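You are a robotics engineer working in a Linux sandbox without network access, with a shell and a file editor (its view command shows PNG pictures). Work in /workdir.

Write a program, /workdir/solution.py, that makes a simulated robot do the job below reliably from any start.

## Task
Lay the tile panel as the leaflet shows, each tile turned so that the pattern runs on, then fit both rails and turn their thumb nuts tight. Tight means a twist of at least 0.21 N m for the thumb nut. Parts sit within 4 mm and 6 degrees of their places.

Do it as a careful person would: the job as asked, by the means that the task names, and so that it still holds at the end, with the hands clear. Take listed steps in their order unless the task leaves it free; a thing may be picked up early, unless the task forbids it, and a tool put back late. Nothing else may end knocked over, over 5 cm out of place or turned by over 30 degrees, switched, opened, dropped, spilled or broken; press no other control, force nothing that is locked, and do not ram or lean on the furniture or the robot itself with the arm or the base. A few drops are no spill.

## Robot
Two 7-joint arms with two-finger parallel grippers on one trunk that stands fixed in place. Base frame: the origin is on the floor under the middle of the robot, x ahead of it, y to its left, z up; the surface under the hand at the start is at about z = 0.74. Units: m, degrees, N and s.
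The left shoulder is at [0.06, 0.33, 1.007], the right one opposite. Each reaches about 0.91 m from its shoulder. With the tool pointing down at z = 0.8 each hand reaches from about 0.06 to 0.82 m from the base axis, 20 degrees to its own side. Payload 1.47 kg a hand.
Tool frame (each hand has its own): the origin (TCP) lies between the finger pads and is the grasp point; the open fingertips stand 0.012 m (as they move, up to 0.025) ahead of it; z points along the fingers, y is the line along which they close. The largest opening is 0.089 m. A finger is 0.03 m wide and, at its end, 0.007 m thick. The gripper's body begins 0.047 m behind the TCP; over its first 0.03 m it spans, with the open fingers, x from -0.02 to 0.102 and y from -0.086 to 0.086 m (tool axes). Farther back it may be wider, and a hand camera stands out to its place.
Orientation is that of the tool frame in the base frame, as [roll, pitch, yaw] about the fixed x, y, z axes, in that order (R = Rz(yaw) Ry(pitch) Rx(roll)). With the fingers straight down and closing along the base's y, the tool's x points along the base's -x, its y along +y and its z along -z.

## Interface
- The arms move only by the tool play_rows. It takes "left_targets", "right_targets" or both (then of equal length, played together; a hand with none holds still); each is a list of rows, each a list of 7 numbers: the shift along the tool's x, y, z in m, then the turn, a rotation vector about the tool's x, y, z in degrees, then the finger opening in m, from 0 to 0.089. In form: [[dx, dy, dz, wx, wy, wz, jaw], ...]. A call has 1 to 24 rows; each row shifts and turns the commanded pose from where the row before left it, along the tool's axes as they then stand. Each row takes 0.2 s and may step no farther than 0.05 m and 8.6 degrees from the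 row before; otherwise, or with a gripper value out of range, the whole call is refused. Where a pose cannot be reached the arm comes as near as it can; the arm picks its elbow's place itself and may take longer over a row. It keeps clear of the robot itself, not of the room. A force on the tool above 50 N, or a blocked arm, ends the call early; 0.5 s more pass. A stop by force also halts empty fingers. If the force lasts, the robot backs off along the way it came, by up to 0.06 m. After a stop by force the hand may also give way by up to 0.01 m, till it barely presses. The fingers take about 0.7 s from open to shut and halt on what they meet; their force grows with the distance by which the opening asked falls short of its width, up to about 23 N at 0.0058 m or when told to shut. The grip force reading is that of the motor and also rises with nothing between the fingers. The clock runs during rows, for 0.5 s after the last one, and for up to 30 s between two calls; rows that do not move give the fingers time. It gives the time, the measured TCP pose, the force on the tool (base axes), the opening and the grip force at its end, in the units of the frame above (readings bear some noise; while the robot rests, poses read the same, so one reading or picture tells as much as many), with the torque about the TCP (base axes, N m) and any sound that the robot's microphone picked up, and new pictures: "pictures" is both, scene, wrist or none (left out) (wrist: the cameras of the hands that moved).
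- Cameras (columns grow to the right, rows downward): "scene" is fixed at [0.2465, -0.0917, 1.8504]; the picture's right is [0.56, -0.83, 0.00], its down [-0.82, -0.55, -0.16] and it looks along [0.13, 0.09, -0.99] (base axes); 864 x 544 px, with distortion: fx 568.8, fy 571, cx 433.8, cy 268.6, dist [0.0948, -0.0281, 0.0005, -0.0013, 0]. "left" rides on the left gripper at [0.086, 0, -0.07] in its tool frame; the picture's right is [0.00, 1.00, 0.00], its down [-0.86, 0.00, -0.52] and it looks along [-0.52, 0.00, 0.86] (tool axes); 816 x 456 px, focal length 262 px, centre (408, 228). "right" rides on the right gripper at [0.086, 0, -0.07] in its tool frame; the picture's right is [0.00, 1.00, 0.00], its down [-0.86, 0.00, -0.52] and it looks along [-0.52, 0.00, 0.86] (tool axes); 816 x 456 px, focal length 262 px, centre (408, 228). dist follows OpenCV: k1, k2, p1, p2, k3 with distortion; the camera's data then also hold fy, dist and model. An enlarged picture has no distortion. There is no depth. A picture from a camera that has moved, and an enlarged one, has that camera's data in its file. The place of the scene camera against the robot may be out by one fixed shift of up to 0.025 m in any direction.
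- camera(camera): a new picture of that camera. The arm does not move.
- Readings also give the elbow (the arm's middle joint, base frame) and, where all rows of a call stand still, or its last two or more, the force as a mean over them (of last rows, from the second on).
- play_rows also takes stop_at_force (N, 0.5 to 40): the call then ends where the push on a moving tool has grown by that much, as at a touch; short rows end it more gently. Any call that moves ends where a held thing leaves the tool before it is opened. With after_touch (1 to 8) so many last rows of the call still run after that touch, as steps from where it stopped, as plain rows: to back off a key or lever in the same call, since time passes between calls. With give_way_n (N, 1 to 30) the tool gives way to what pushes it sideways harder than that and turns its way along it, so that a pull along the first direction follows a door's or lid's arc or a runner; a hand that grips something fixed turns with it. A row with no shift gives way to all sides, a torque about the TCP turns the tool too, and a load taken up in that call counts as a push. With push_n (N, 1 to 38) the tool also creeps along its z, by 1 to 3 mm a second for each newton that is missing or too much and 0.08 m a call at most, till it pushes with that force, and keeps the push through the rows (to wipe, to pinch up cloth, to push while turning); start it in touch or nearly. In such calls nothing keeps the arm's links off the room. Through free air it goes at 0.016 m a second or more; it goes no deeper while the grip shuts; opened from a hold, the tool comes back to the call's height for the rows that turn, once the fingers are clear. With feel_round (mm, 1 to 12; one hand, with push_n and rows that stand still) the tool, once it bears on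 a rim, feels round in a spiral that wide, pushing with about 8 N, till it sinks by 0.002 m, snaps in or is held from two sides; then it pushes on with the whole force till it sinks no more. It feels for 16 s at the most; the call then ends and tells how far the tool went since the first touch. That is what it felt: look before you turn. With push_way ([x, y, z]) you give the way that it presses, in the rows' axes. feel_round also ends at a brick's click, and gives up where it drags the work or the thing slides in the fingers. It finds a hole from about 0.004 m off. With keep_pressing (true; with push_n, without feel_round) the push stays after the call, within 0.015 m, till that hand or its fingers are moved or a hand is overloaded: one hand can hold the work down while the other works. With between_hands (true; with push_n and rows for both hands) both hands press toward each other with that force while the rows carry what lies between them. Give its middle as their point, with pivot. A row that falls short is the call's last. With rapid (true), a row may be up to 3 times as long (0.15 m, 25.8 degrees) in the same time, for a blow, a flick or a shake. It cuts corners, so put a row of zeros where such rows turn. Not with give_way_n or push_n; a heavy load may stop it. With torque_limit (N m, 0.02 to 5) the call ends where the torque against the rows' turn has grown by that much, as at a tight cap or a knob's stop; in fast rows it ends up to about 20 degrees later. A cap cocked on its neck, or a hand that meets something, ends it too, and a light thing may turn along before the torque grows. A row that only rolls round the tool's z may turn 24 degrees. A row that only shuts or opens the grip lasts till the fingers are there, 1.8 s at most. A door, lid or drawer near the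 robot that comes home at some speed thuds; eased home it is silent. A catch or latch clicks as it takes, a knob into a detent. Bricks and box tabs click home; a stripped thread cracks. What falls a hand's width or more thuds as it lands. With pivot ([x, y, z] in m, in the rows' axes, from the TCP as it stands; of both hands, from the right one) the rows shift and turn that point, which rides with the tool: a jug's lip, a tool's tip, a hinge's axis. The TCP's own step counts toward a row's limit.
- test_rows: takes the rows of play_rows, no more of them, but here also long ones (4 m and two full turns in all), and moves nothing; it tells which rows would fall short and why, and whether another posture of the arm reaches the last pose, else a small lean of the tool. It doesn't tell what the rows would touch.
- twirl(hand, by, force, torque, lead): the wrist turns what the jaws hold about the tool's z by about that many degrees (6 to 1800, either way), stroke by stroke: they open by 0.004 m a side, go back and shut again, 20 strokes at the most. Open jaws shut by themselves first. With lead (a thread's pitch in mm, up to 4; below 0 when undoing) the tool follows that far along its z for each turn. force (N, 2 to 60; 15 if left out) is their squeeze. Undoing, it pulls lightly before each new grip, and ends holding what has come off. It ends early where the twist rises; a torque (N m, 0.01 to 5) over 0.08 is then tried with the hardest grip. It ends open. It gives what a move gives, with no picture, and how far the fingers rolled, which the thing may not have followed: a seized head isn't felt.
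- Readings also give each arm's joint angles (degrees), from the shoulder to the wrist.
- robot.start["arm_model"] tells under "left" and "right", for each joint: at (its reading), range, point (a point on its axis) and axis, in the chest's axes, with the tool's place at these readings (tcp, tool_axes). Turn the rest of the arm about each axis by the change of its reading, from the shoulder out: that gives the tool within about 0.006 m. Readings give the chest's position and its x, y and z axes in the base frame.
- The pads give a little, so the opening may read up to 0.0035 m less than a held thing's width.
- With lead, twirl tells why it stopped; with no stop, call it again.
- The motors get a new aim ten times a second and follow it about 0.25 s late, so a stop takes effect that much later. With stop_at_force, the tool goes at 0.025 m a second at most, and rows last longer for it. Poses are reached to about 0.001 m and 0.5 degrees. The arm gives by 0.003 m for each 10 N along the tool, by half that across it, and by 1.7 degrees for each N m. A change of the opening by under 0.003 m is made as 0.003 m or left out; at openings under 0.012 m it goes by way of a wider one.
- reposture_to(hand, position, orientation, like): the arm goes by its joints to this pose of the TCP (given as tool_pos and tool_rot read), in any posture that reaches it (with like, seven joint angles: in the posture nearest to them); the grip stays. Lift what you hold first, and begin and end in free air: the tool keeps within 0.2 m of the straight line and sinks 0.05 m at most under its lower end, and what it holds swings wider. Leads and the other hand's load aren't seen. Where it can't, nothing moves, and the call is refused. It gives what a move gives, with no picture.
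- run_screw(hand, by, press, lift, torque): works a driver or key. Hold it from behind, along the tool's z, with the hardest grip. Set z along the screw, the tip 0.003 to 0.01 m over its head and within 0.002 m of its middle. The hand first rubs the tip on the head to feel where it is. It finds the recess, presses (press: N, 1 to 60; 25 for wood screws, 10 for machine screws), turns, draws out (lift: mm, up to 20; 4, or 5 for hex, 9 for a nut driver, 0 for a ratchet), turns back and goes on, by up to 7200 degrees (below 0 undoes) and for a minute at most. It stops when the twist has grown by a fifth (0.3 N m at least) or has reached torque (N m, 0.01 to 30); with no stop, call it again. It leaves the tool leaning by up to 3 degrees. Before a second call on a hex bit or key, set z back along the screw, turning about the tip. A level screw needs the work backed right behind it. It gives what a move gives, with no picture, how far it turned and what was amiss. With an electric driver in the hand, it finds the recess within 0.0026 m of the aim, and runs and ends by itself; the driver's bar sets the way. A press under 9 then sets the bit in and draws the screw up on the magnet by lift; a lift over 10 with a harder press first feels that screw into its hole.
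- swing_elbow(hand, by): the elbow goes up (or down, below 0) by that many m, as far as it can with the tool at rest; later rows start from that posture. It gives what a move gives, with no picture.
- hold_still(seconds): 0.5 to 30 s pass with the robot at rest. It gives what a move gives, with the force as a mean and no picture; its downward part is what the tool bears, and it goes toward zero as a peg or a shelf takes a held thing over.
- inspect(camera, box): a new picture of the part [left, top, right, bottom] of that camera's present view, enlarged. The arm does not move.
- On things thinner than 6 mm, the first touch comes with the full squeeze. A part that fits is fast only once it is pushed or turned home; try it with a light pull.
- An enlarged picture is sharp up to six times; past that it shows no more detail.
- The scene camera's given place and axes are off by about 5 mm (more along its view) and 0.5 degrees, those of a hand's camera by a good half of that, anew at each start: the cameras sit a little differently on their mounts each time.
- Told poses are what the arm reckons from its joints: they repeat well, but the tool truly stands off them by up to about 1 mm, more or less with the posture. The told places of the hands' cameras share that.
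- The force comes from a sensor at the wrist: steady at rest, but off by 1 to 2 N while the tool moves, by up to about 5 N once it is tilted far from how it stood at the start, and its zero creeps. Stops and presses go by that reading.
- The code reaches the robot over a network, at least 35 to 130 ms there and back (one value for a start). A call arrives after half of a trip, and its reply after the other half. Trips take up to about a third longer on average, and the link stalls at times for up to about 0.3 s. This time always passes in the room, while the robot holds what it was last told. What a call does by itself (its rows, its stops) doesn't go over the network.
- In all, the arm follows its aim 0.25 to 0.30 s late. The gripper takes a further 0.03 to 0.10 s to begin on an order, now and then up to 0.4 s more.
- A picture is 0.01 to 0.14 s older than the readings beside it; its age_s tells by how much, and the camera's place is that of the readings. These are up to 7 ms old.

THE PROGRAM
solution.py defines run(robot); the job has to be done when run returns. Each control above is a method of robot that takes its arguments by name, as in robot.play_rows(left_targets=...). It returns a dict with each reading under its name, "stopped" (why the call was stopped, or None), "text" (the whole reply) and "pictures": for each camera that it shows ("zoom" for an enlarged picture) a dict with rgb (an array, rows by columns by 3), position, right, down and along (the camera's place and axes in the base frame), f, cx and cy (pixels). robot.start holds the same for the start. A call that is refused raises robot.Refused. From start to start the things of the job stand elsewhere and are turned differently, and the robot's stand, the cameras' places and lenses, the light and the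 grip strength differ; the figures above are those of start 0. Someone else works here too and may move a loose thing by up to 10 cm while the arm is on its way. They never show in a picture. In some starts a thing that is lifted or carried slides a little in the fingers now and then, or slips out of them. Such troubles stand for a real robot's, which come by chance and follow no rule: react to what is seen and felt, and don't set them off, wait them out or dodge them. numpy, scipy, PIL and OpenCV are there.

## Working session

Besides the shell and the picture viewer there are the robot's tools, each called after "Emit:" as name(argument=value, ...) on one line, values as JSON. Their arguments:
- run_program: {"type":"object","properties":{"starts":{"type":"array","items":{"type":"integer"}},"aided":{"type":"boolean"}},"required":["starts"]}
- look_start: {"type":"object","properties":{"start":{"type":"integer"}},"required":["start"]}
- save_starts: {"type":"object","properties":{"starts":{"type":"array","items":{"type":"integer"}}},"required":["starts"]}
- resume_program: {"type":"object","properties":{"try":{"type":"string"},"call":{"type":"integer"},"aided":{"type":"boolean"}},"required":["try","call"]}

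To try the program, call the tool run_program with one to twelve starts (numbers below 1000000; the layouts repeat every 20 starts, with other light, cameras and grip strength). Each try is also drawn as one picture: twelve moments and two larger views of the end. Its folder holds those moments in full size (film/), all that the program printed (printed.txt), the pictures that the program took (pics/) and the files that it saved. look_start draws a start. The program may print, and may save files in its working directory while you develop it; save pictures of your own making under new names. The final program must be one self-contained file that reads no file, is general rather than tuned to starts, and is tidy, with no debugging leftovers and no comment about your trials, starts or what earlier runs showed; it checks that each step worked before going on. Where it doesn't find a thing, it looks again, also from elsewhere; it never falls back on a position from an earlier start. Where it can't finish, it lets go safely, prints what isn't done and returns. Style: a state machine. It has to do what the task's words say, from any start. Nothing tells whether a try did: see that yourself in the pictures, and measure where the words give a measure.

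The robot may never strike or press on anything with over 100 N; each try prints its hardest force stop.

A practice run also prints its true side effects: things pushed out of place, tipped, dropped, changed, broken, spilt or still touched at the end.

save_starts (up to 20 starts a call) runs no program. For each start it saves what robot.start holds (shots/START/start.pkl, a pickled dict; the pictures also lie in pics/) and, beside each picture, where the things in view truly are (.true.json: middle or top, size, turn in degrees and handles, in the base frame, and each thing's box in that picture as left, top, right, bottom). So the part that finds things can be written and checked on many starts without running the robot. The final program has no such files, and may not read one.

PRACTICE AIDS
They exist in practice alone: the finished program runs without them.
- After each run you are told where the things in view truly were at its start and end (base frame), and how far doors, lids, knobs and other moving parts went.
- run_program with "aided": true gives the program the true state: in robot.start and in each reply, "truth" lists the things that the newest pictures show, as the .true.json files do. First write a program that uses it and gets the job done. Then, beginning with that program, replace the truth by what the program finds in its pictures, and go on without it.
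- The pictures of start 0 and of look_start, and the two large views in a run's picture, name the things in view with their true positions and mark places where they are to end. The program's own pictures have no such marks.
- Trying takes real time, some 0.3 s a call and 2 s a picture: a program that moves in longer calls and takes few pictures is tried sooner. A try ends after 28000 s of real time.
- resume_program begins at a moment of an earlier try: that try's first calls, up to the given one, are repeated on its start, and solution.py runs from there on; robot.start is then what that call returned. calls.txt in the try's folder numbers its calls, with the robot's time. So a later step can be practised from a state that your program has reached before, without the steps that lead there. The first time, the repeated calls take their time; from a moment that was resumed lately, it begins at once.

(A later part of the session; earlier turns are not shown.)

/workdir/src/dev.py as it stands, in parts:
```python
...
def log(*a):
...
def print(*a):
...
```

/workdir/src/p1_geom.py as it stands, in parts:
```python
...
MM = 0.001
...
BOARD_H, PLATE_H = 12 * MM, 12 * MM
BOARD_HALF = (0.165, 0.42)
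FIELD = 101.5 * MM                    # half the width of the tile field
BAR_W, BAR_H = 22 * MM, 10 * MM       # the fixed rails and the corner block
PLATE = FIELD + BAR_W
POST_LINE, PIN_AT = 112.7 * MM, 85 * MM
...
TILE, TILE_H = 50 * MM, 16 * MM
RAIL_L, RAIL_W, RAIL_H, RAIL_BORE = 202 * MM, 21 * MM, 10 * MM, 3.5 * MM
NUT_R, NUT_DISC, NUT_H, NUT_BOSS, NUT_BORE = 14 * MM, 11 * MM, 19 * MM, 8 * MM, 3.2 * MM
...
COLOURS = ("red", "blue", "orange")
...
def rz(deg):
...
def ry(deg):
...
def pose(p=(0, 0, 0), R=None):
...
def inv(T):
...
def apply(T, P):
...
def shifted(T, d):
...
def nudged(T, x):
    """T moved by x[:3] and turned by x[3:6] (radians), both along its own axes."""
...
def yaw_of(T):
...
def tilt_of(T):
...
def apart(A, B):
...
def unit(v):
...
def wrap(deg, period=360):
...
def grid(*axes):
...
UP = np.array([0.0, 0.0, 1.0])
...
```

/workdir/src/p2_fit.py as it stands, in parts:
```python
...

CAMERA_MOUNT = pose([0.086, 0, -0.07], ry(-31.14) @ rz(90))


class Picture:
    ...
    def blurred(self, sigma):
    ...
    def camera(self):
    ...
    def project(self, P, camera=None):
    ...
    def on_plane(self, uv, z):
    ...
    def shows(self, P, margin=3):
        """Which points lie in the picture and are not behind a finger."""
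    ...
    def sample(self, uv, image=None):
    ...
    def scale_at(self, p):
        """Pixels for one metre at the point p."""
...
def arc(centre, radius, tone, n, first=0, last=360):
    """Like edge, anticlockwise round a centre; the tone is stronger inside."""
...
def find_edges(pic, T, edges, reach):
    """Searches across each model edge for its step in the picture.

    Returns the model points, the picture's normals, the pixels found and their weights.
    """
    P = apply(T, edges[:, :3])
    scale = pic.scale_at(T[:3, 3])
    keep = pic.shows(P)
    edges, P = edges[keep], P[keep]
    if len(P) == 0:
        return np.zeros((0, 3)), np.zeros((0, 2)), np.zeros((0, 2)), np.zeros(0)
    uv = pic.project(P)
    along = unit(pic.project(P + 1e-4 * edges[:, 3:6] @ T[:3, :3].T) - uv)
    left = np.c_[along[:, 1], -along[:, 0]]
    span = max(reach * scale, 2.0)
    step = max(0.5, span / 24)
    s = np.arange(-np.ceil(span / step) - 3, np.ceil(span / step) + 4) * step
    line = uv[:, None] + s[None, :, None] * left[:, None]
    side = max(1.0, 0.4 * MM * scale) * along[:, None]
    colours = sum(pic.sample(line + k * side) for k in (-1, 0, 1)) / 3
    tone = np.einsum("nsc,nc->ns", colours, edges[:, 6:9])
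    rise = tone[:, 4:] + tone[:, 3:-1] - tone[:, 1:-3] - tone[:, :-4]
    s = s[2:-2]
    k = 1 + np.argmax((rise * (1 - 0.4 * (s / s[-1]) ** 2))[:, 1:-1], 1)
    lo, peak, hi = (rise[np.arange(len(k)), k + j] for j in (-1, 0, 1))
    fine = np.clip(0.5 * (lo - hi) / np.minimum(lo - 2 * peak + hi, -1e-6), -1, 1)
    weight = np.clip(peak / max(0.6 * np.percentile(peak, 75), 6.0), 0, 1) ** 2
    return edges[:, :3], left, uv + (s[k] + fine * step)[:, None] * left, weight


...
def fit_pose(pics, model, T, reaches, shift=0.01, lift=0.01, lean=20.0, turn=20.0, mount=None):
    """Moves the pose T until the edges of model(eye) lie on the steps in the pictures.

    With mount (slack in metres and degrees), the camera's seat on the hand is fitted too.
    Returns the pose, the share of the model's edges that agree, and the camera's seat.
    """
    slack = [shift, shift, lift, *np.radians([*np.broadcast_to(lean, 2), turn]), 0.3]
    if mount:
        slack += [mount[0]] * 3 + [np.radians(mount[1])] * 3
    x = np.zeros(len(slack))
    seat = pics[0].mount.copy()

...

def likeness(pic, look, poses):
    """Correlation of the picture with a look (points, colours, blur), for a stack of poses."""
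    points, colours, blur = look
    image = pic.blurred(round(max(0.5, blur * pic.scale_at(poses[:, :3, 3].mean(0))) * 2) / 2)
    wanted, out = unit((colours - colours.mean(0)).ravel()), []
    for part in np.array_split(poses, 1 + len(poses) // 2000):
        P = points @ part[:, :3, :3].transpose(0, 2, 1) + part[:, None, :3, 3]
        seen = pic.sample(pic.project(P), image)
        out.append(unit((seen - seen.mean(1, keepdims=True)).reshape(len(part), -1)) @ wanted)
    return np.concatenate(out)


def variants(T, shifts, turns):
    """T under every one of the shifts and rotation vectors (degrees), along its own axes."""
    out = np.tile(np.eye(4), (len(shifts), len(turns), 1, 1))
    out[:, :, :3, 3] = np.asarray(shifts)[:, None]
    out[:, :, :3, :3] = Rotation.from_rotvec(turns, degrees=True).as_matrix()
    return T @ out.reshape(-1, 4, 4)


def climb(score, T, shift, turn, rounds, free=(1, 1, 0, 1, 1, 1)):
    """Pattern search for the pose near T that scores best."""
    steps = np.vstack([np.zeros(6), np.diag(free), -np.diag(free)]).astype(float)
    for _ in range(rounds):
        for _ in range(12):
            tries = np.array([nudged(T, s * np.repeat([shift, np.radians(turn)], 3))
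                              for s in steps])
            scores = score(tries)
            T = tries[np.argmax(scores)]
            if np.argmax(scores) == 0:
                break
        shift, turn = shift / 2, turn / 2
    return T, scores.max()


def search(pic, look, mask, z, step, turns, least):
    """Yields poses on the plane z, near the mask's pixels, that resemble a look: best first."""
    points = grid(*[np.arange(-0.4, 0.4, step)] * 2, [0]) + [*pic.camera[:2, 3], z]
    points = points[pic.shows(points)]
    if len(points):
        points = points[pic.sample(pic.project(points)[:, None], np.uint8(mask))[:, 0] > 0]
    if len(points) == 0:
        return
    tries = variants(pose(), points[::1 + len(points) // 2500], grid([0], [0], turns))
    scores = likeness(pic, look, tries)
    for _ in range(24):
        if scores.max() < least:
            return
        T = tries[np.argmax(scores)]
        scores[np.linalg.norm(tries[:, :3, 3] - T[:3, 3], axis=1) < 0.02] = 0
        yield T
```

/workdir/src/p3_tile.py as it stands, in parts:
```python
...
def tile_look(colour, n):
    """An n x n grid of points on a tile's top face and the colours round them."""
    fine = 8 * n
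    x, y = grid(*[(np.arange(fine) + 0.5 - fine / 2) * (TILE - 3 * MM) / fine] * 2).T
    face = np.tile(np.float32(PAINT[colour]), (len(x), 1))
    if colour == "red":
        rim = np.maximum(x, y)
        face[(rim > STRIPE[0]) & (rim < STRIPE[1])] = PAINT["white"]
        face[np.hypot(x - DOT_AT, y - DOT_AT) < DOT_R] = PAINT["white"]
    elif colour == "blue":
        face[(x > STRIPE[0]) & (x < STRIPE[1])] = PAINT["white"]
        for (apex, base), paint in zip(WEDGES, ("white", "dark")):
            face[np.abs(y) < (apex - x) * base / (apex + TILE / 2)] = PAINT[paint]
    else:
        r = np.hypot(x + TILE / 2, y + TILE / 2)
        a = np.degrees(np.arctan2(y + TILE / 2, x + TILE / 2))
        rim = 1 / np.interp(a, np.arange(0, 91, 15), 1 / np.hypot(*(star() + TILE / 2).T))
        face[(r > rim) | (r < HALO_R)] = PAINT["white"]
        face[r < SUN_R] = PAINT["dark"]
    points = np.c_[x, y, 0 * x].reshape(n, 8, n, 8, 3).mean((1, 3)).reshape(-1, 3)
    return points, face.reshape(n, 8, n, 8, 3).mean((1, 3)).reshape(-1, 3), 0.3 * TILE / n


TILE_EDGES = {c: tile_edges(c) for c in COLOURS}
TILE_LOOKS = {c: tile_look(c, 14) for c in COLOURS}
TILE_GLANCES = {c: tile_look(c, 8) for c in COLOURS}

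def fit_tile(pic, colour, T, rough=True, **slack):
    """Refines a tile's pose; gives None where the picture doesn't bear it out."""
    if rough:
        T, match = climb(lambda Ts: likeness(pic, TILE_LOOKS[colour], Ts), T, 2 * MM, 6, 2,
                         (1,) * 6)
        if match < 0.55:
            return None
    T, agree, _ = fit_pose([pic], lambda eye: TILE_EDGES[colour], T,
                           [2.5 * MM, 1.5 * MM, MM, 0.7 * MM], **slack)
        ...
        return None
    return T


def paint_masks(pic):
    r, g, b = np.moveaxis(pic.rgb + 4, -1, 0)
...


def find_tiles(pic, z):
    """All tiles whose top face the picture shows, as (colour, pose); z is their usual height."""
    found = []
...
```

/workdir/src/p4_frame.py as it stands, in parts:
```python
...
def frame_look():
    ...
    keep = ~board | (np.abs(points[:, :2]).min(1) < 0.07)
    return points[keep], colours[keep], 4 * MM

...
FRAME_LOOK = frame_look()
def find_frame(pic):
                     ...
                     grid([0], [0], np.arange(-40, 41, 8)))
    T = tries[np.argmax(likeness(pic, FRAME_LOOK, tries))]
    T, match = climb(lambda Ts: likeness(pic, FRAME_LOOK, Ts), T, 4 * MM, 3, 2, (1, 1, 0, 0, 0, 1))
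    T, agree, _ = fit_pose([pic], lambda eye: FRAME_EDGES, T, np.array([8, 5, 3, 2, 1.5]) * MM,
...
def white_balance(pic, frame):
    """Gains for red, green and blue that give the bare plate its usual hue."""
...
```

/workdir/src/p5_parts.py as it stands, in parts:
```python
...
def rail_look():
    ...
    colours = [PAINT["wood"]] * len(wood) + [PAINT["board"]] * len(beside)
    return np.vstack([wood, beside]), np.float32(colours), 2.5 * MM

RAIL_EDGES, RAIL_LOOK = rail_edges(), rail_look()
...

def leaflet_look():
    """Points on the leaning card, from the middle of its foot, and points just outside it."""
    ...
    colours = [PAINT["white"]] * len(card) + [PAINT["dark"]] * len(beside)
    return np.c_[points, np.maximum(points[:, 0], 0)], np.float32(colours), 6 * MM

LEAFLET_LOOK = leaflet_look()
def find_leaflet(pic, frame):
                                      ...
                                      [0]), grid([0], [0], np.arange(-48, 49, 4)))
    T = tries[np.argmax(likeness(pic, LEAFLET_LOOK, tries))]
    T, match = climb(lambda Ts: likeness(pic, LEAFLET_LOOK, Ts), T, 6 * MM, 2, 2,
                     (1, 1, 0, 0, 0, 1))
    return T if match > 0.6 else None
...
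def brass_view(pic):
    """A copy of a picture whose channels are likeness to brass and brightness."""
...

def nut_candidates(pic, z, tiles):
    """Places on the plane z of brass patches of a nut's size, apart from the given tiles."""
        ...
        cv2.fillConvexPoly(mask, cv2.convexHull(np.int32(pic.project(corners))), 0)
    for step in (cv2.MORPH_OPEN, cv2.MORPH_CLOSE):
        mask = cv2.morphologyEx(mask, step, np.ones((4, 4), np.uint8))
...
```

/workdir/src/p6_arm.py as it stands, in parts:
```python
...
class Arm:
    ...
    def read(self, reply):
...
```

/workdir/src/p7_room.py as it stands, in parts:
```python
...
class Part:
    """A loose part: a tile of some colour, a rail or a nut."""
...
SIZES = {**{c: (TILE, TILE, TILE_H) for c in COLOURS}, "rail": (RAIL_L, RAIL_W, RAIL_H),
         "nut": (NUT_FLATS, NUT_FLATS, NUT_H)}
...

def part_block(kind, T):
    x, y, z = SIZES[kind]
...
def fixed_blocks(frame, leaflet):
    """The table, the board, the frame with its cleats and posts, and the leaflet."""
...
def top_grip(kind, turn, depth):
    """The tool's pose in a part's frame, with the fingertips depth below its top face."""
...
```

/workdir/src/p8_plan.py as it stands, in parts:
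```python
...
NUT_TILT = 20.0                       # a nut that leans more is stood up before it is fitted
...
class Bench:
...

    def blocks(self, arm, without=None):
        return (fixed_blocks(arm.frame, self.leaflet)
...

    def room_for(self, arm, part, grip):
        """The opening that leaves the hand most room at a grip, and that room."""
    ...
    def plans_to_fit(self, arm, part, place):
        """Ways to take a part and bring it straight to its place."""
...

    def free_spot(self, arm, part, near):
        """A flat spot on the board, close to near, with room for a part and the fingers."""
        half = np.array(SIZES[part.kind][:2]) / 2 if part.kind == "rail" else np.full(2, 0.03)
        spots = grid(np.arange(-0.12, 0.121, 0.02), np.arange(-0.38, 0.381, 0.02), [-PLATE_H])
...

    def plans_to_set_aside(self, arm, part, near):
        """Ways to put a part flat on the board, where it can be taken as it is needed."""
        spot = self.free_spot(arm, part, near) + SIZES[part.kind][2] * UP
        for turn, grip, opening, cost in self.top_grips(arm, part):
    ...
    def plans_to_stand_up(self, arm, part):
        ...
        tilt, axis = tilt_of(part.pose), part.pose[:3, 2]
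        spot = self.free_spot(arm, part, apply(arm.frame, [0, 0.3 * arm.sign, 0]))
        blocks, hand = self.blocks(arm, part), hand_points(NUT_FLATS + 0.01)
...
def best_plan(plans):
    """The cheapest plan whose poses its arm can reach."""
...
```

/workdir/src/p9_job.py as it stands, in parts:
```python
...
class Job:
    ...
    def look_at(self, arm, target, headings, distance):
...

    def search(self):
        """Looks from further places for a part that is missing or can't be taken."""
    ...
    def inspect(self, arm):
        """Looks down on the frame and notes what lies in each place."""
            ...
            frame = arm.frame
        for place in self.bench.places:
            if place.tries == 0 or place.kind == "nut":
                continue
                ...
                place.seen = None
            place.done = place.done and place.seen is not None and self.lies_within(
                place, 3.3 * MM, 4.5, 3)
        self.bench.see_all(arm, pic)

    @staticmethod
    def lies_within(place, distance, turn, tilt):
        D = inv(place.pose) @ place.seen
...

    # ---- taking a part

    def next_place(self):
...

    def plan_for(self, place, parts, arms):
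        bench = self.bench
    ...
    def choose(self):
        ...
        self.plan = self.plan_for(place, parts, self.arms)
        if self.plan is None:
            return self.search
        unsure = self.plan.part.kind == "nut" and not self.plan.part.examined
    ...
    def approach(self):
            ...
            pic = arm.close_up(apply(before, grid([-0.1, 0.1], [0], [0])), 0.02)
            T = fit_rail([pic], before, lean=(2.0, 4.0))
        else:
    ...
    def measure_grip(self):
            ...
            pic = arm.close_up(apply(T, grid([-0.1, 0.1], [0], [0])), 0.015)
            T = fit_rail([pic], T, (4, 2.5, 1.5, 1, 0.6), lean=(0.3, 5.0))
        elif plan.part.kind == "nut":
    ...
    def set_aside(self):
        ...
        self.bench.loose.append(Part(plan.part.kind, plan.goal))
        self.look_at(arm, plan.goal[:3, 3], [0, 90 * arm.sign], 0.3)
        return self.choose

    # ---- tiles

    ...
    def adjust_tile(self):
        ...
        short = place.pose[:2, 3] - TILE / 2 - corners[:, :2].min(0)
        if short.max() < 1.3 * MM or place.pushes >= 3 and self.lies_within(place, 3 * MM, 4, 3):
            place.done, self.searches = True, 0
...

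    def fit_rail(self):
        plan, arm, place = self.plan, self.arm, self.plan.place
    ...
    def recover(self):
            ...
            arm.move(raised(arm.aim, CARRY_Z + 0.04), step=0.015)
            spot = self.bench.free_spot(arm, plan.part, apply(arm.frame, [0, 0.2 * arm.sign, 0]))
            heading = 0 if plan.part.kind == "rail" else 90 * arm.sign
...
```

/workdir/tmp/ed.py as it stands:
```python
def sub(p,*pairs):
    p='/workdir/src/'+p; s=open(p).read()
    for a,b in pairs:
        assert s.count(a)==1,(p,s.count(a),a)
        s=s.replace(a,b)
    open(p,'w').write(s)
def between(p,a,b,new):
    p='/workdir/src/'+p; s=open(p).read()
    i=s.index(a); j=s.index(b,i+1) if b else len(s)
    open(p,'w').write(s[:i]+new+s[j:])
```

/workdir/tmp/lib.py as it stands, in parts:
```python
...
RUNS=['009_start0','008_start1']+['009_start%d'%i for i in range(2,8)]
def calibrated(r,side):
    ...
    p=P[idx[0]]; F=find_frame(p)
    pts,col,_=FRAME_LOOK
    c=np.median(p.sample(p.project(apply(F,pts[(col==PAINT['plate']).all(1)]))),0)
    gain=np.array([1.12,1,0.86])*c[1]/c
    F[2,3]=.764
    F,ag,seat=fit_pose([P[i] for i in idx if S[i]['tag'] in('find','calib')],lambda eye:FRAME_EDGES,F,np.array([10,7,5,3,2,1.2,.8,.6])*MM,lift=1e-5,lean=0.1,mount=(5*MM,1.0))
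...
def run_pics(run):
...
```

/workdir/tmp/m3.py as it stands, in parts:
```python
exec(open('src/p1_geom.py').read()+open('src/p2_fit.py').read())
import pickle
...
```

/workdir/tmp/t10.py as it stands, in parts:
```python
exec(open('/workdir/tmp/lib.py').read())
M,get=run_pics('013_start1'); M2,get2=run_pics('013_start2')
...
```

View /workdir/tmp/a.png

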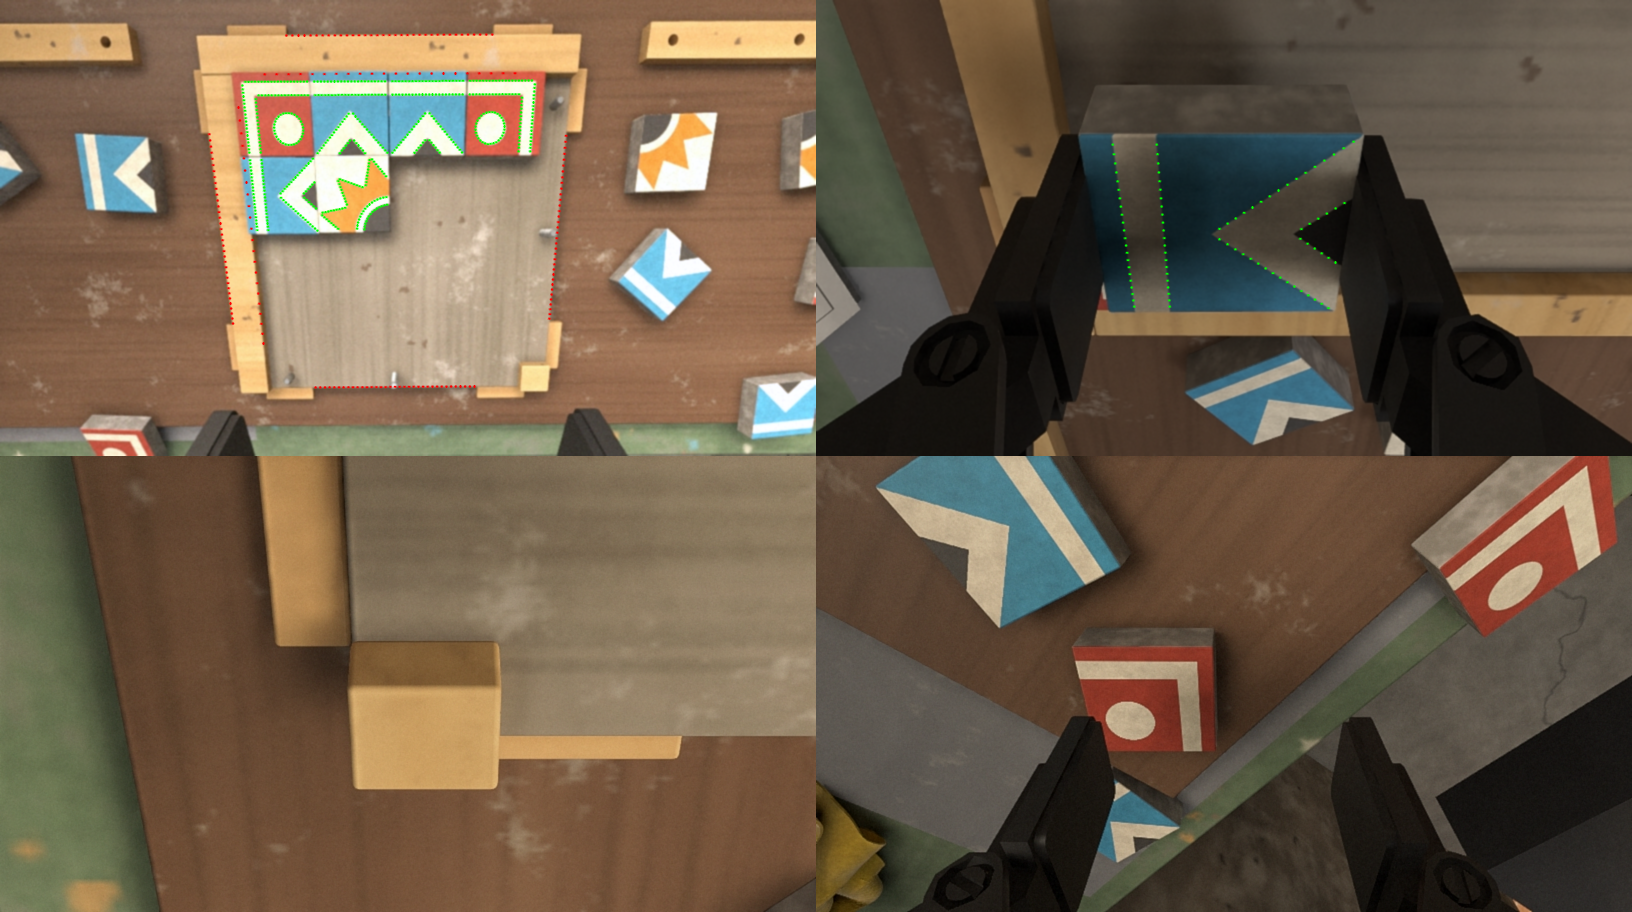

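```bash
cd /workdir && cat > tmp/e1.py <<'E'
exec(open('/workdir/tmp/ed.py').read())
between('p2_fit.py','def likeness(','def variants(','''class Look:
    """Points on a thing and their colours; a shaded look ignores soft shadows across it."""

    def __init__(self, points, colours, blur, shaded=False):
        self.points, self.blur = points, blur
        x, y = points[:, :2].T / np.abs(points).max()
        trends = [np.tile(channel, len(x)) for channel in np.eye(3)]
        if shaded:
            trends += [np.repeat(t, 3) for t in (x, y, x * x, x * y, y * y)]
        self.trends = np.linalg.qr(np.array(trends).T)[0]
        self.wanted = self.pattern(np.reshape(colours, (1, -1)))[0]

    def pattern(self, colours):
        tones = np.log(colours + 20.0)
        return unit(tones - tones @ self.trends @ self.trends.T)

    def match(self, pic, poses):
        """The correlation with the picture, for each of a stack of poses."""
        sigma = max(0.5, self.blur * pic.scale_at(poses[:, :3, 3].mean(0)))
        image, out = pic.blurred(round(2 * sigma) / 2), []
        for part in np.array_split(poses, 1 + len(poses) // 2000):
            P = self.points @ part[:, :3, :3].transpose(0, 2, 1) + part[:, None, :3, 3]
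            seen = pic.sample(pic.project(P), image)
            out.append(self.pattern(seen.reshape(len(part), -1)) @ self.wanted)
        return np.concatenate(out)


''')
between('p2_fit.py','def climb(','def search(','''def climb(pic, look, T, shift, turn, free=(1, 1, 0, 0, 0, 1)):
    """Pattern search along the free axes for the pose near T that matches a look best."""
    steps = np.diag(free)[np.flatnonzero(free)] * np.repeat([shift, np.radians(turn)], 3)
    steps = np.vstack([np.zeros(6), steps, -steps])
    for size in (1, 0.5):
        for _ in range(12):
            tries = np.array([nudged(T, size * step) for step in steps])
            scores = look.match(pic, tries)
            T = tries[np.argmax(scores)]
            if np.argmax(scores) == 0:
                break
    return T, scores.max()


''')
sub('p2_fit.py',("scores = likeness(pic, look, tries)","scores = look.match(pic, tries)"),
("""    edges, P = edges[keep], P[keep]
""","""    edges, P = edges[keep], P[keep]
    edges[edges[:, 6:9].sum(1) < 0, 3:9] *= -1
"""),
("""    With mount (slack""","""    The bright side of every edge may bloom by one common width, which is fitted as well.
    With mount (slack"""))
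sub('p3_tile.py',("    return points, face.reshape(n, 8, n, 8, 3).mean((1, 3)).reshape(-1, 3), 0.3 * TILE / n","    return Look(points, face.reshape(n, 8, n, 8, 3).mean((1, 3)), 0.3 * TILE / n, shaded=True)"))
between('p3_tile.py','def fit_tile(','def paint_masks(','''def fit_tile(pic, colour, T, level=False):
    """Refines a tile's pose, which keeps its height and tilt if level; None if it isn't there."""
    look = TILE_LOOKS[colour]
    T, match = climb(pic, look, T, 2 * MM, 6, (1, 1, 0, 0, 0, 1) if level else (1,) * 6)
    if match < 0.5:
        return None
    T, agree, _ = fit_pose([pic], lambda eye: TILE_EDGES[colour], T,
                           np.array([2.5, 1.5, 1, 0.7]) * MM,
                           **(LEVEL if level else dict(lift=0.02)))
    return T if agree > (0.88 if level else 0.75) and look.match(pic, T[None])[0] > 0.65 else None


''')
between('p3_tile.py','def find_tiles(',None,'''def find_tiles(pic, frame):
    """All tiles whose top face the picture shows, as (colour, pose)."""
    found, z = [], frame[2, 3] - PLATE_H + TILE_H
    window = int(0.04 * pic.f / (pic.camera[2, 3] - z))
    for colour, mask in paint_masks(pic).items():
        mask = cv2.blur(np.float32(mask), (window, window)) > 0.16
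        for T in search(pic, TILE_GLANCES[colour], mask, z, 4 * MM, np.arange(0, 360, 15), 0.45):
            if any(np.linalg.norm(pic.project(T[:3, 3]) - pic.project(U[:3, 3])) < 0.5 * window
                   and c == colour for c, U in found):
                continue
            T = fit_tile(pic, colour, T)
            if T is None or abs(T[2, 3] - z) > 0.06 or tilt_of(T) > 60:
                continue
            level = resting(pic, T, frame, TILE_H)
            if level is not None and tilt_of(T) < 12:
                level = fit_tile(pic, colour, level, level=True)
                T = T if level is None else level
            if all(np.linalg.norm(T[:3, 3] - U[:3, 3]) > 0.014 for _, U in found):
                found.append((colour, T))
    return found
''')
open('/workdir/src/p2_fit.py','a').write('''

def support(frame, p):
    """The height of the plate, the board or the table, whichever lies under the point p."""
    local = np.abs(apply(inv(frame), p)[:2])
    return frame[2, 3] - PLATE_H * (local.max() > PLATE) - BOARD_H * np.any(local > BOARD_HALF)


def resting(pic, T, frame, height):
    """T moved along the line of sight till a part of that height lies flat on its support."""
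    for z in frame[2, 3] - np.array([0, PLATE_H, PLATE_H + BOARD_H]):
        p = pic.on_plane(pic.project(T[:3, 3]), z + height)
        if abs(support(frame, p) - z) < MM:
            return pose(p, rz(yaw_of(T)))
    return None
''')
sub('p2_fit.py',("CAMERA_MOUNT = pose([0.086, 0, -0.07], ry(-31.14) @ rz(90))\n","CAMERA_MOUNT = pose([0.086, 0, -0.07], ry(-31.14) @ rz(90))\nLEVEL = dict(lift=0.05 * MM, lean=0.05)     # a fit that keeps a pose's height and tilt\n"))
sub('p4_frame.py',("return points[keep], colours[keep], 4 * MM","return Look(points[keep], colours[keep], 4 * MM)"),
("likeness(pic, FRAME_LOOK, tries)","FRAME_LOOK.match(pic, tries)"),
("climb(lambda Ts: likeness(pic, FRAME_LOOK, Ts), T, 4 * MM, 3, 2, (1, 1, 0, 0, 0, 1))","climb(pic, FRAME_LOOK, T, 4 * MM, 3)"))
sub('p5_parts.py',("return np.vstack([wood, beside]), np.float32(colours), 2.5 * MM","return Look(np.vstack([wood, beside]), colours, 2.5 * MM)"),
("return np.c_[points, np.maximum(points[:, 0], 0)], np.float32(colours), 6 * MM","return Look(np.c_[points, np.maximum(points[:, 0], 0)], colours, 6 * MM)"),
("likeness(pic, LEAFLET_LOOK, tries)","LEAFLET_LOOK.match(pic, tries)"),
("""climb(lambda Ts: likeness(pic, LEAFLET_LOOK, Ts), T, 6 * MM, 2, 2,
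                     (1, 1, 0, 0, 0, 1))""","climb(pic, LEAFLET_LOOK, T, 6 * MM, 2)"))
between('p5_parts.py','def fit_rail(','def leaflet_look(','''def fit_rail(pic, T, reaches=(6, 4, 2.5, 1.5, 1), least=0.65, **slack):
    """Refines a rail's pose; gives None unless its outline and its holes are seen."""
    T, agree, _ = fit_pose([pic], lambda eye: RAIL_EDGES, T, np.array(reaches) * MM, **slack)
    holes = apply(T, grid([-PIN_AT, 0, PIN_AT], [0], [0]))
    holes = holes[pic.shows(holes)]
    if agree < least or len(holes) < 2:
        return None
    rings = [pic.sample(pic.project(holes[:, None] + arc((0, 0), r, UP, 12)[:, :3] @ T[:3, :3].T))
             for r in (RAIL_BORE - MM, RAIL_BORE + 2.5 * MM)]
    inner, outer = (ring[..., :2].mean((1, 2)) for ring in rings)
    return T if np.all(inner < 0.88 * outer) else None


def find_rails(pic, frame):
    """The rails that a picture shows."""
    r, g, b = np.moveaxis(pic.blurred(1.5) + 4, -1, 0)
    wood = (r > g) & (r < 1.42 * g) & (b > 0.52 * g) & (b < 0.74 * g) & (g > np.median(g))
    found, z = [], frame[2, 3] - PLATE_H + RAIL_H
    for T in search(pic, RAIL_LOOK, wood, z, 6 * MM, np.arange(0, 180, 5), 0.5):
        if any(np.all(np.abs(apply(inv(U), T[:3, 3]))[:2] < (0.15, 0.015)) for U in found):
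            continue
        T = fit_rail(pic, climb(pic, RAIL_LOOK, T, 4 * MM, 2, (1, 1, 1, 0, 0, 1))[0],
                     lean=(0.5, 8.0))
        if T is None or abs(T[2, 3] - z) > 0.05:
            continue
        level = resting(pic, T, frame, RAIL_H)
        if level is not None and tilt_of(T) < 3.5 and abs(level[2, 3] - T[2, 3]) < 6 * MM:
            level = fit_rail(pic, level, (1.5, 1), **LEVEL)
            T = T if level is None else level
        found.append(T)
    return found


''')
between('p5_parts.py','def nut_candidates(','    for step in (cv2','''def nut_candidates(pic, z, others):
    """Places on the plane z of brass patches of a nut's size; others are known things' corners."""
    mask = np.uint8(brass_view(pic).rgb[..., 0] > 55)
    for corners in others:
        if pic.shows(corners).any():
            uv = np.clip(pic.project(corners), -5000, 5000)
            cv2.fillConvexPoly(mask, cv2.convexHull(np.int32(uv)), 0)
''')
sub('p7_room.py',('''def part_block(kind, T):''','''def corners_of(kind, T):
    x, y, z = SIZES[kind]
    return apply(T, grid([-x / 2, x / 2], [-y / 2, y / 2], [-z, 0]))


def part_block(kind, T):'''))
between('p8_plan.py','    def blocks(self','    def room_for(','''    def things(self, arm, without=None):
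        """The kind and pose of every part, loose or in its place."""
        return ([(p.kind, p.pose) for p in self.loose if p is not without]
                + [(p.kind, arm.frame @ p.seen) for p in self.places if p.seen is not None])

    def blocks(self, arm, without=None):
        return (fixed_blocks(arm.frame, self.leaflet)
                + [part_block(*thing) for thing in self.things(arm, without)])

    def on_frame(self, arm):
        """The loose parts that lie on the frame."""
        return [p for p in self.loose
                if np.abs(apply(inv(arm.frame), p.pose[:3, 3])[:2]).max() < PLATE + 5 * MM]

    def update(self, arm, pic, kinds, found):
        """Puts the parts found in a picture in the stead of those that it ought to show."""
        def in_view(part):
            return pic.shows(corners_of(part.kind, part.pose)[1::2]).all()

        def same(part, kind, T, distance, turn=180):
            p = pic.on_plane(pic.project(part.pose[:3, 3]), T[2, 3])
            return (part.kind == kind and np.linalg.norm(p - T[:3, 3]) < distance and abs(
                wrap(yaw_of(part.pose) - yaw_of(T), 360 if kind in COLOURS else 180)) <= turn)

        placed = [(p.kind, arm.frame @ p.seen) for p in self.places if p.seen is not None]
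        found = [p for p in found if not any(same(p, *thing, 0.01, 15) for thing in placed)]
        found = [p for p in found
                 if in_view(p) or not any(same(p, q.kind, q.pose, 0.025) for q in self.loose)]
        self.loose = [q for q in self.loose if q.kind not in kinds or not (
            any(same(p, q.kind, q.pose, 0.025) for p in found)
            or in_view(q) and apart(q.pose, pic.camera) < 0.3)] + found

    def see_tiles(self, arm, pic):
        self.update(arm, pic, COLOURS, [Part(*tile) for tile in find_tiles(pic, arm.frame)])

    def see_all(self, arm, pic):
        self.see_tiles(arm, pic)
        self.update(arm, pic, ["rail"], [Part("rail", T) for T in find_rails(pic, arm.frame)])
        others = [corners_of(*thing) for thing in self.things(arm) if thing[0] != "nut"]
        others += [corners_of("nut", arm.frame @ p.seen) for p in self.places[18:]
                   if p.seen is not None]
        others.append(apply(arm.frame, grid(*[[-PLATE, -FIELD]] * 2, [0, BAR_H])))
        nuts = []
        for p in nut_candidates(pic, arm.frame[2, 3] - PLATE_H + NUT_H / 2, others):
            level = resting(pic, pose(p), arm.frame, NUT_H / 2)
            nuts.append(Part("nut", shifted(pose(p) if level is None else level, NUT_H / 2 * UP)))
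        self.update(arm, pic, ["nut"], nuts)

''')
between('p9_job.py',"        for place in self.bench.places:\n            if place.tries == 0","    @staticmethod",'''        missing = []
        for place in self.bench.places[:18]:
            if place.tries == 0:
                continue
            T = place.pose if place.seen is None else place.seen
            T = frame @ pose([*T[:2, 3], place.pose[2, 3]], rz(yaw_of(T)))
            if place.kind == "rail":
                T = fit_rail(pic, T, (4, 2.5, 1.5, 1), **LEVEL)
            else:
                T = fit_tile(pic, place.kind, T, level=True)
            before, place.seen = place.seen, None if T is None else inv(frame) @ T
            if place.seen is None or not self.lies_within(place, 0.024, 10):
                place.seen = None
                missing.append((place, before))
        self.bench.see_all(arm, pic)
        for place, before in missing:
            if any(apart(p.pose, frame @ place.pose) < 0.07 + 0.1 * (place.kind == "rail")
                   and p.pose[2, 3] > frame[2, 3] + TILE_H + 4 * MM for p in self.bench.loose):
                place.seen = before if place.done else None
        for place in self.bench.places[:18]:
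            place.done = place.done and self.lies_within(place, 3.3 * MM, 4.5)

''')
between('p9_job.py',"    def lies_within","    # ---- taking a part",'''    def lies_within(place, distance, turn):
        return place.seen is not None and apart(place.pose, place.seen) < distance and abs(
            wrap(yaw_of(place.seen) - yaw_of(place.pose), 180 if place.kind == "rail" else 360)) < turn

''')
between('p9_job.py',"    def plan_for","        if self.plan is None:\n            return self.search",'''    def plan_for(self, parts, place=None):
        """The best way to bring one of the parts to a place; failing that, to a spot aside."""
        bench, pairs = self.bench, list(itertools.product(self.arms, parts))
        fallen = [p for p in parts if p.kind == "nut" and tilt_of(p.pose) > NUT_TILT]
        plan = place and best_plan(plan for arm, part in pairs if part not in fallen
                                   for plan in bench.plans_to_fit(arm, part, place))
        return plan or best_plan(plan for arm, part in pairs for plan in (
            bench.plans_to_stand_up if part in fallen else bench.plans_to_set_aside)(arm, part))

    def choose(self):
        """Decides what comes next: clearing the frame, then the first place that isn't done."""
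        place = self.next_place()
        self.plan = self.plan_for(self.bench.on_frame(self.arm))
        if self.plan is None:
            if place is None or place.tries > 8:
                return self.finish
            if place.seen is not None:
                return self.adjust_tile if place.kind in COLOURS else self.press_rail
            self.plan = self.plan_for([p for p in self.bench.loose if p.kind == place.kind], place)
''')
sub('p9_job.py',("fit_rail([pic], before,","fit_rail(pic, before,"),("fit_rail([pic], T, (4, 2.5, 1.5, 1, 0.6)","fit_rail(pic, T, (4, 2.5, 1.5, 1, 0.6)"),
("self.lies_within(place, 3 * MM, 4, 3)","self.lies_within(place, 3 * MM, 4)"),
("""place.seen is not None and self.lies_within(
                place, 2.5 * MM, 2, 3)""","self.lies_within(place, 2.5 * MM, 2)"),
("""        self.look_at(arm, plan.goal[:3, 3], [0, 90 * arm.sign], 0.3)
""","""        self.look_at(arm, plan.goal[:3, 3], [0, 90 * arm.sign], 0.3)
        if apart(plan.part.pose, arm.frame) < 0.18:
            self.inspect(arm)
"""))
sub('p8_plan.py',("def plans_to_set_aside(self, arm, part, near):","def plans_to_set_aside(self, arm, part):"),
("spot = self.free_spot(arm, part, near) + SIZES","spot = self.free_spot(arm, part) + SIZES"),
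("self.free_spot(arm, part, apply(arm.frame, [0, 0.3 * arm.sign, 0]))","self.free_spot(arm, part, 0.3)"),
('''def free_spot(self, arm, part, near):
        """A flat spot on the board, close to near, with room for a part and the fingers."""
''','''def free_spot(self, arm, part, out=0.2):
        """A flat spot on the arm's side of the board with room for a part and the fingers."""
        near = apply(arm.frame, [-0.03, out * arm.sign, 0])
'''))
sub('p9_job.py',("self.bench.free_spot(arm, plan.part, apply(arm.frame, [0, 0.2 * arm.sign, 0]))","self.bench.free_spot(arm, plan.part)"))
E
python tmp/e1.py && ./build.sh && python - <<'E'
p='/workdir/tmp/lib.py'; s=open(p).read()
i=s.index("    pts,col,_=FRAME_LOOK"); j=s.index("    F[2,3]=.764")
open(p,'w').write(s[:i]+"    gain=white_balance(p,F)\n"+s[j:])
E
cat > tmp/t8.py <<'E'
exec(open('/workdir/tmp/lib.py').read())
def errs(tl,truth):
    out=[]
    for c,T in tl:
        m=apply(T,[0,0,-.008]); t=min([t for t in truth if 'tile' in t['name']],key=lambda t:np.linalg.norm(t['centre']-m))
        out.append((np.linalg.norm(t['centre']-m)*1e3,abs(t['tilt']-tilt_of(T))))
    return np.array(out)
for r in RUNS:
    for side in('left','right'):
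        S,P,F,ag,seat=calibrated(r,side)
        i=[i for i,s in enumerate(S) if s['tag']=='survey'][0]; sv=P[i]
        t0=time.time();tl=find_tiles(sv,F);t1=time.time()
        rl=find_rails(sv,F);t2=time.time()
        print(r[-1],side[0],len(tl),'%.1f %.1f'%(t1-t0,t2-t1),[(round(T[2,3]*1e3),round(tilt_of(T))) for T in rl],end=' ')
        if S[i]['truth']: e=errs(tl,S[i]['truth']); print(np.round(e[:,0]).astype(int),np.round(e[:,1]).astype(int),end='')
        print()
M2,get2=run_pics('013_start2'); p=get2(115)
for k in (0,90,180,270):
    T=p.tool@inv(top_grip('blue',k,.012)); print(climb(p,TILE_LOOKS['blue'],T,2*MM,6,(1,)*6)[1], fit_tile(p,'blue',T) is not None)
M,get=run_pics('013_start1')
for n in (245,88,254,257):
    p=get(min(m['n'] for m in M if m['n']>=n)); tl=find_tiles(p,p.m['frame']); e=errs(tl,p.m['truth']); print(n,np.round(e[:,0]).astype(int),np.round(e[:,1]).astype(int))
E
python tmp/t8.py
```

```text
1777 solution.py
0 l 8 0.4 0.1 [(762, 0)] [1 0 1 1 2 1 5 1] [ 0  0  0  0  1  1 18  0]
0 r 8 0.3 0.1 [(762, 0)] [1 0 0 2 1 1 1 0] [ 1  0  0 18  0  0  0  0]
1 l 8 0.3 0.1 [(762, 0)] 
1 r 8 0.3 0.1 [(762, 0)] 
2 l 8 0.4 0.2 [(762, 0)] [0 1 1 0 0 1 0 0] [0 0 0 0 0 0 0 0]
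2 r 8 0.4 0.1 [(762, 0)] [5 2 2 2 3 2 2 5] [13  0  0  0 20  0  0 24]
3 l 8 0.5 0.1 [(762, 0)] [0 0 0 0 0 1 0 0] [0 0 0 0 0 0 0 0]
3 r 8 0.3 0.1 [(762, 0)] [1 1 1 1 5 1 1 1] [ 0  0  0  0 24  0  1  1]
4 l 8 0.3 0.1 [(762, 0)] [1 1 1 3 1 1 2 2] [ 0  0  0 13  0  0  1  0]
4 r 8 0.3 0.1 [(762, 0)] [1 0 1 0 0 1 1 1] [0 0 0 0 0 0 0 0]
5 l 8 0.4 0.2 [(762, 0)] [0 0 1 1 1 1 1 1] [0 0 0 0 0 0 0 0]
5 r 8 0.3 0.1 [(762, 0)] [0 1 1 4 1 0 1 1] [ 1  0  0 22  0  0  0  0]
6 l 8 0.4 0.2 [(762, 0)] [2 2 1 1 2 2 1 2] [0 0 0 0 0 0 0 0]
6 r 8 0.3 0.1 [(762, 0)] [0 2 1 1 1 1 1 1] [0 0 0 0 0 0 0 0]
7 l 8 0.3 0.2 [(750, 0)] [0 0 0 0 0 0 5 0] [0 0 0 0 0 0 1 0]
7 r 8 0.3 0.1 [(762, 0)] [0 1 1 1 1 1 1 1] [0 0 0 0 0 0 0 0]
0.27712802922889385 False
0.3491279906569176 False
0.17584123707241078 False
0.9471000848751281 True
245 [0 1 3 1 1 1 0 0 1 1 0] [0 0 0 0 0 0 0 0 0 0 0]
88 [1 1 1] [0 0 0]
254 [1 1 1 1 1 1 1 1 1 1] [0 0 0 0 0 0 0 0 0 0]
257 [1 1 1 1] [0 0 0 0]
```

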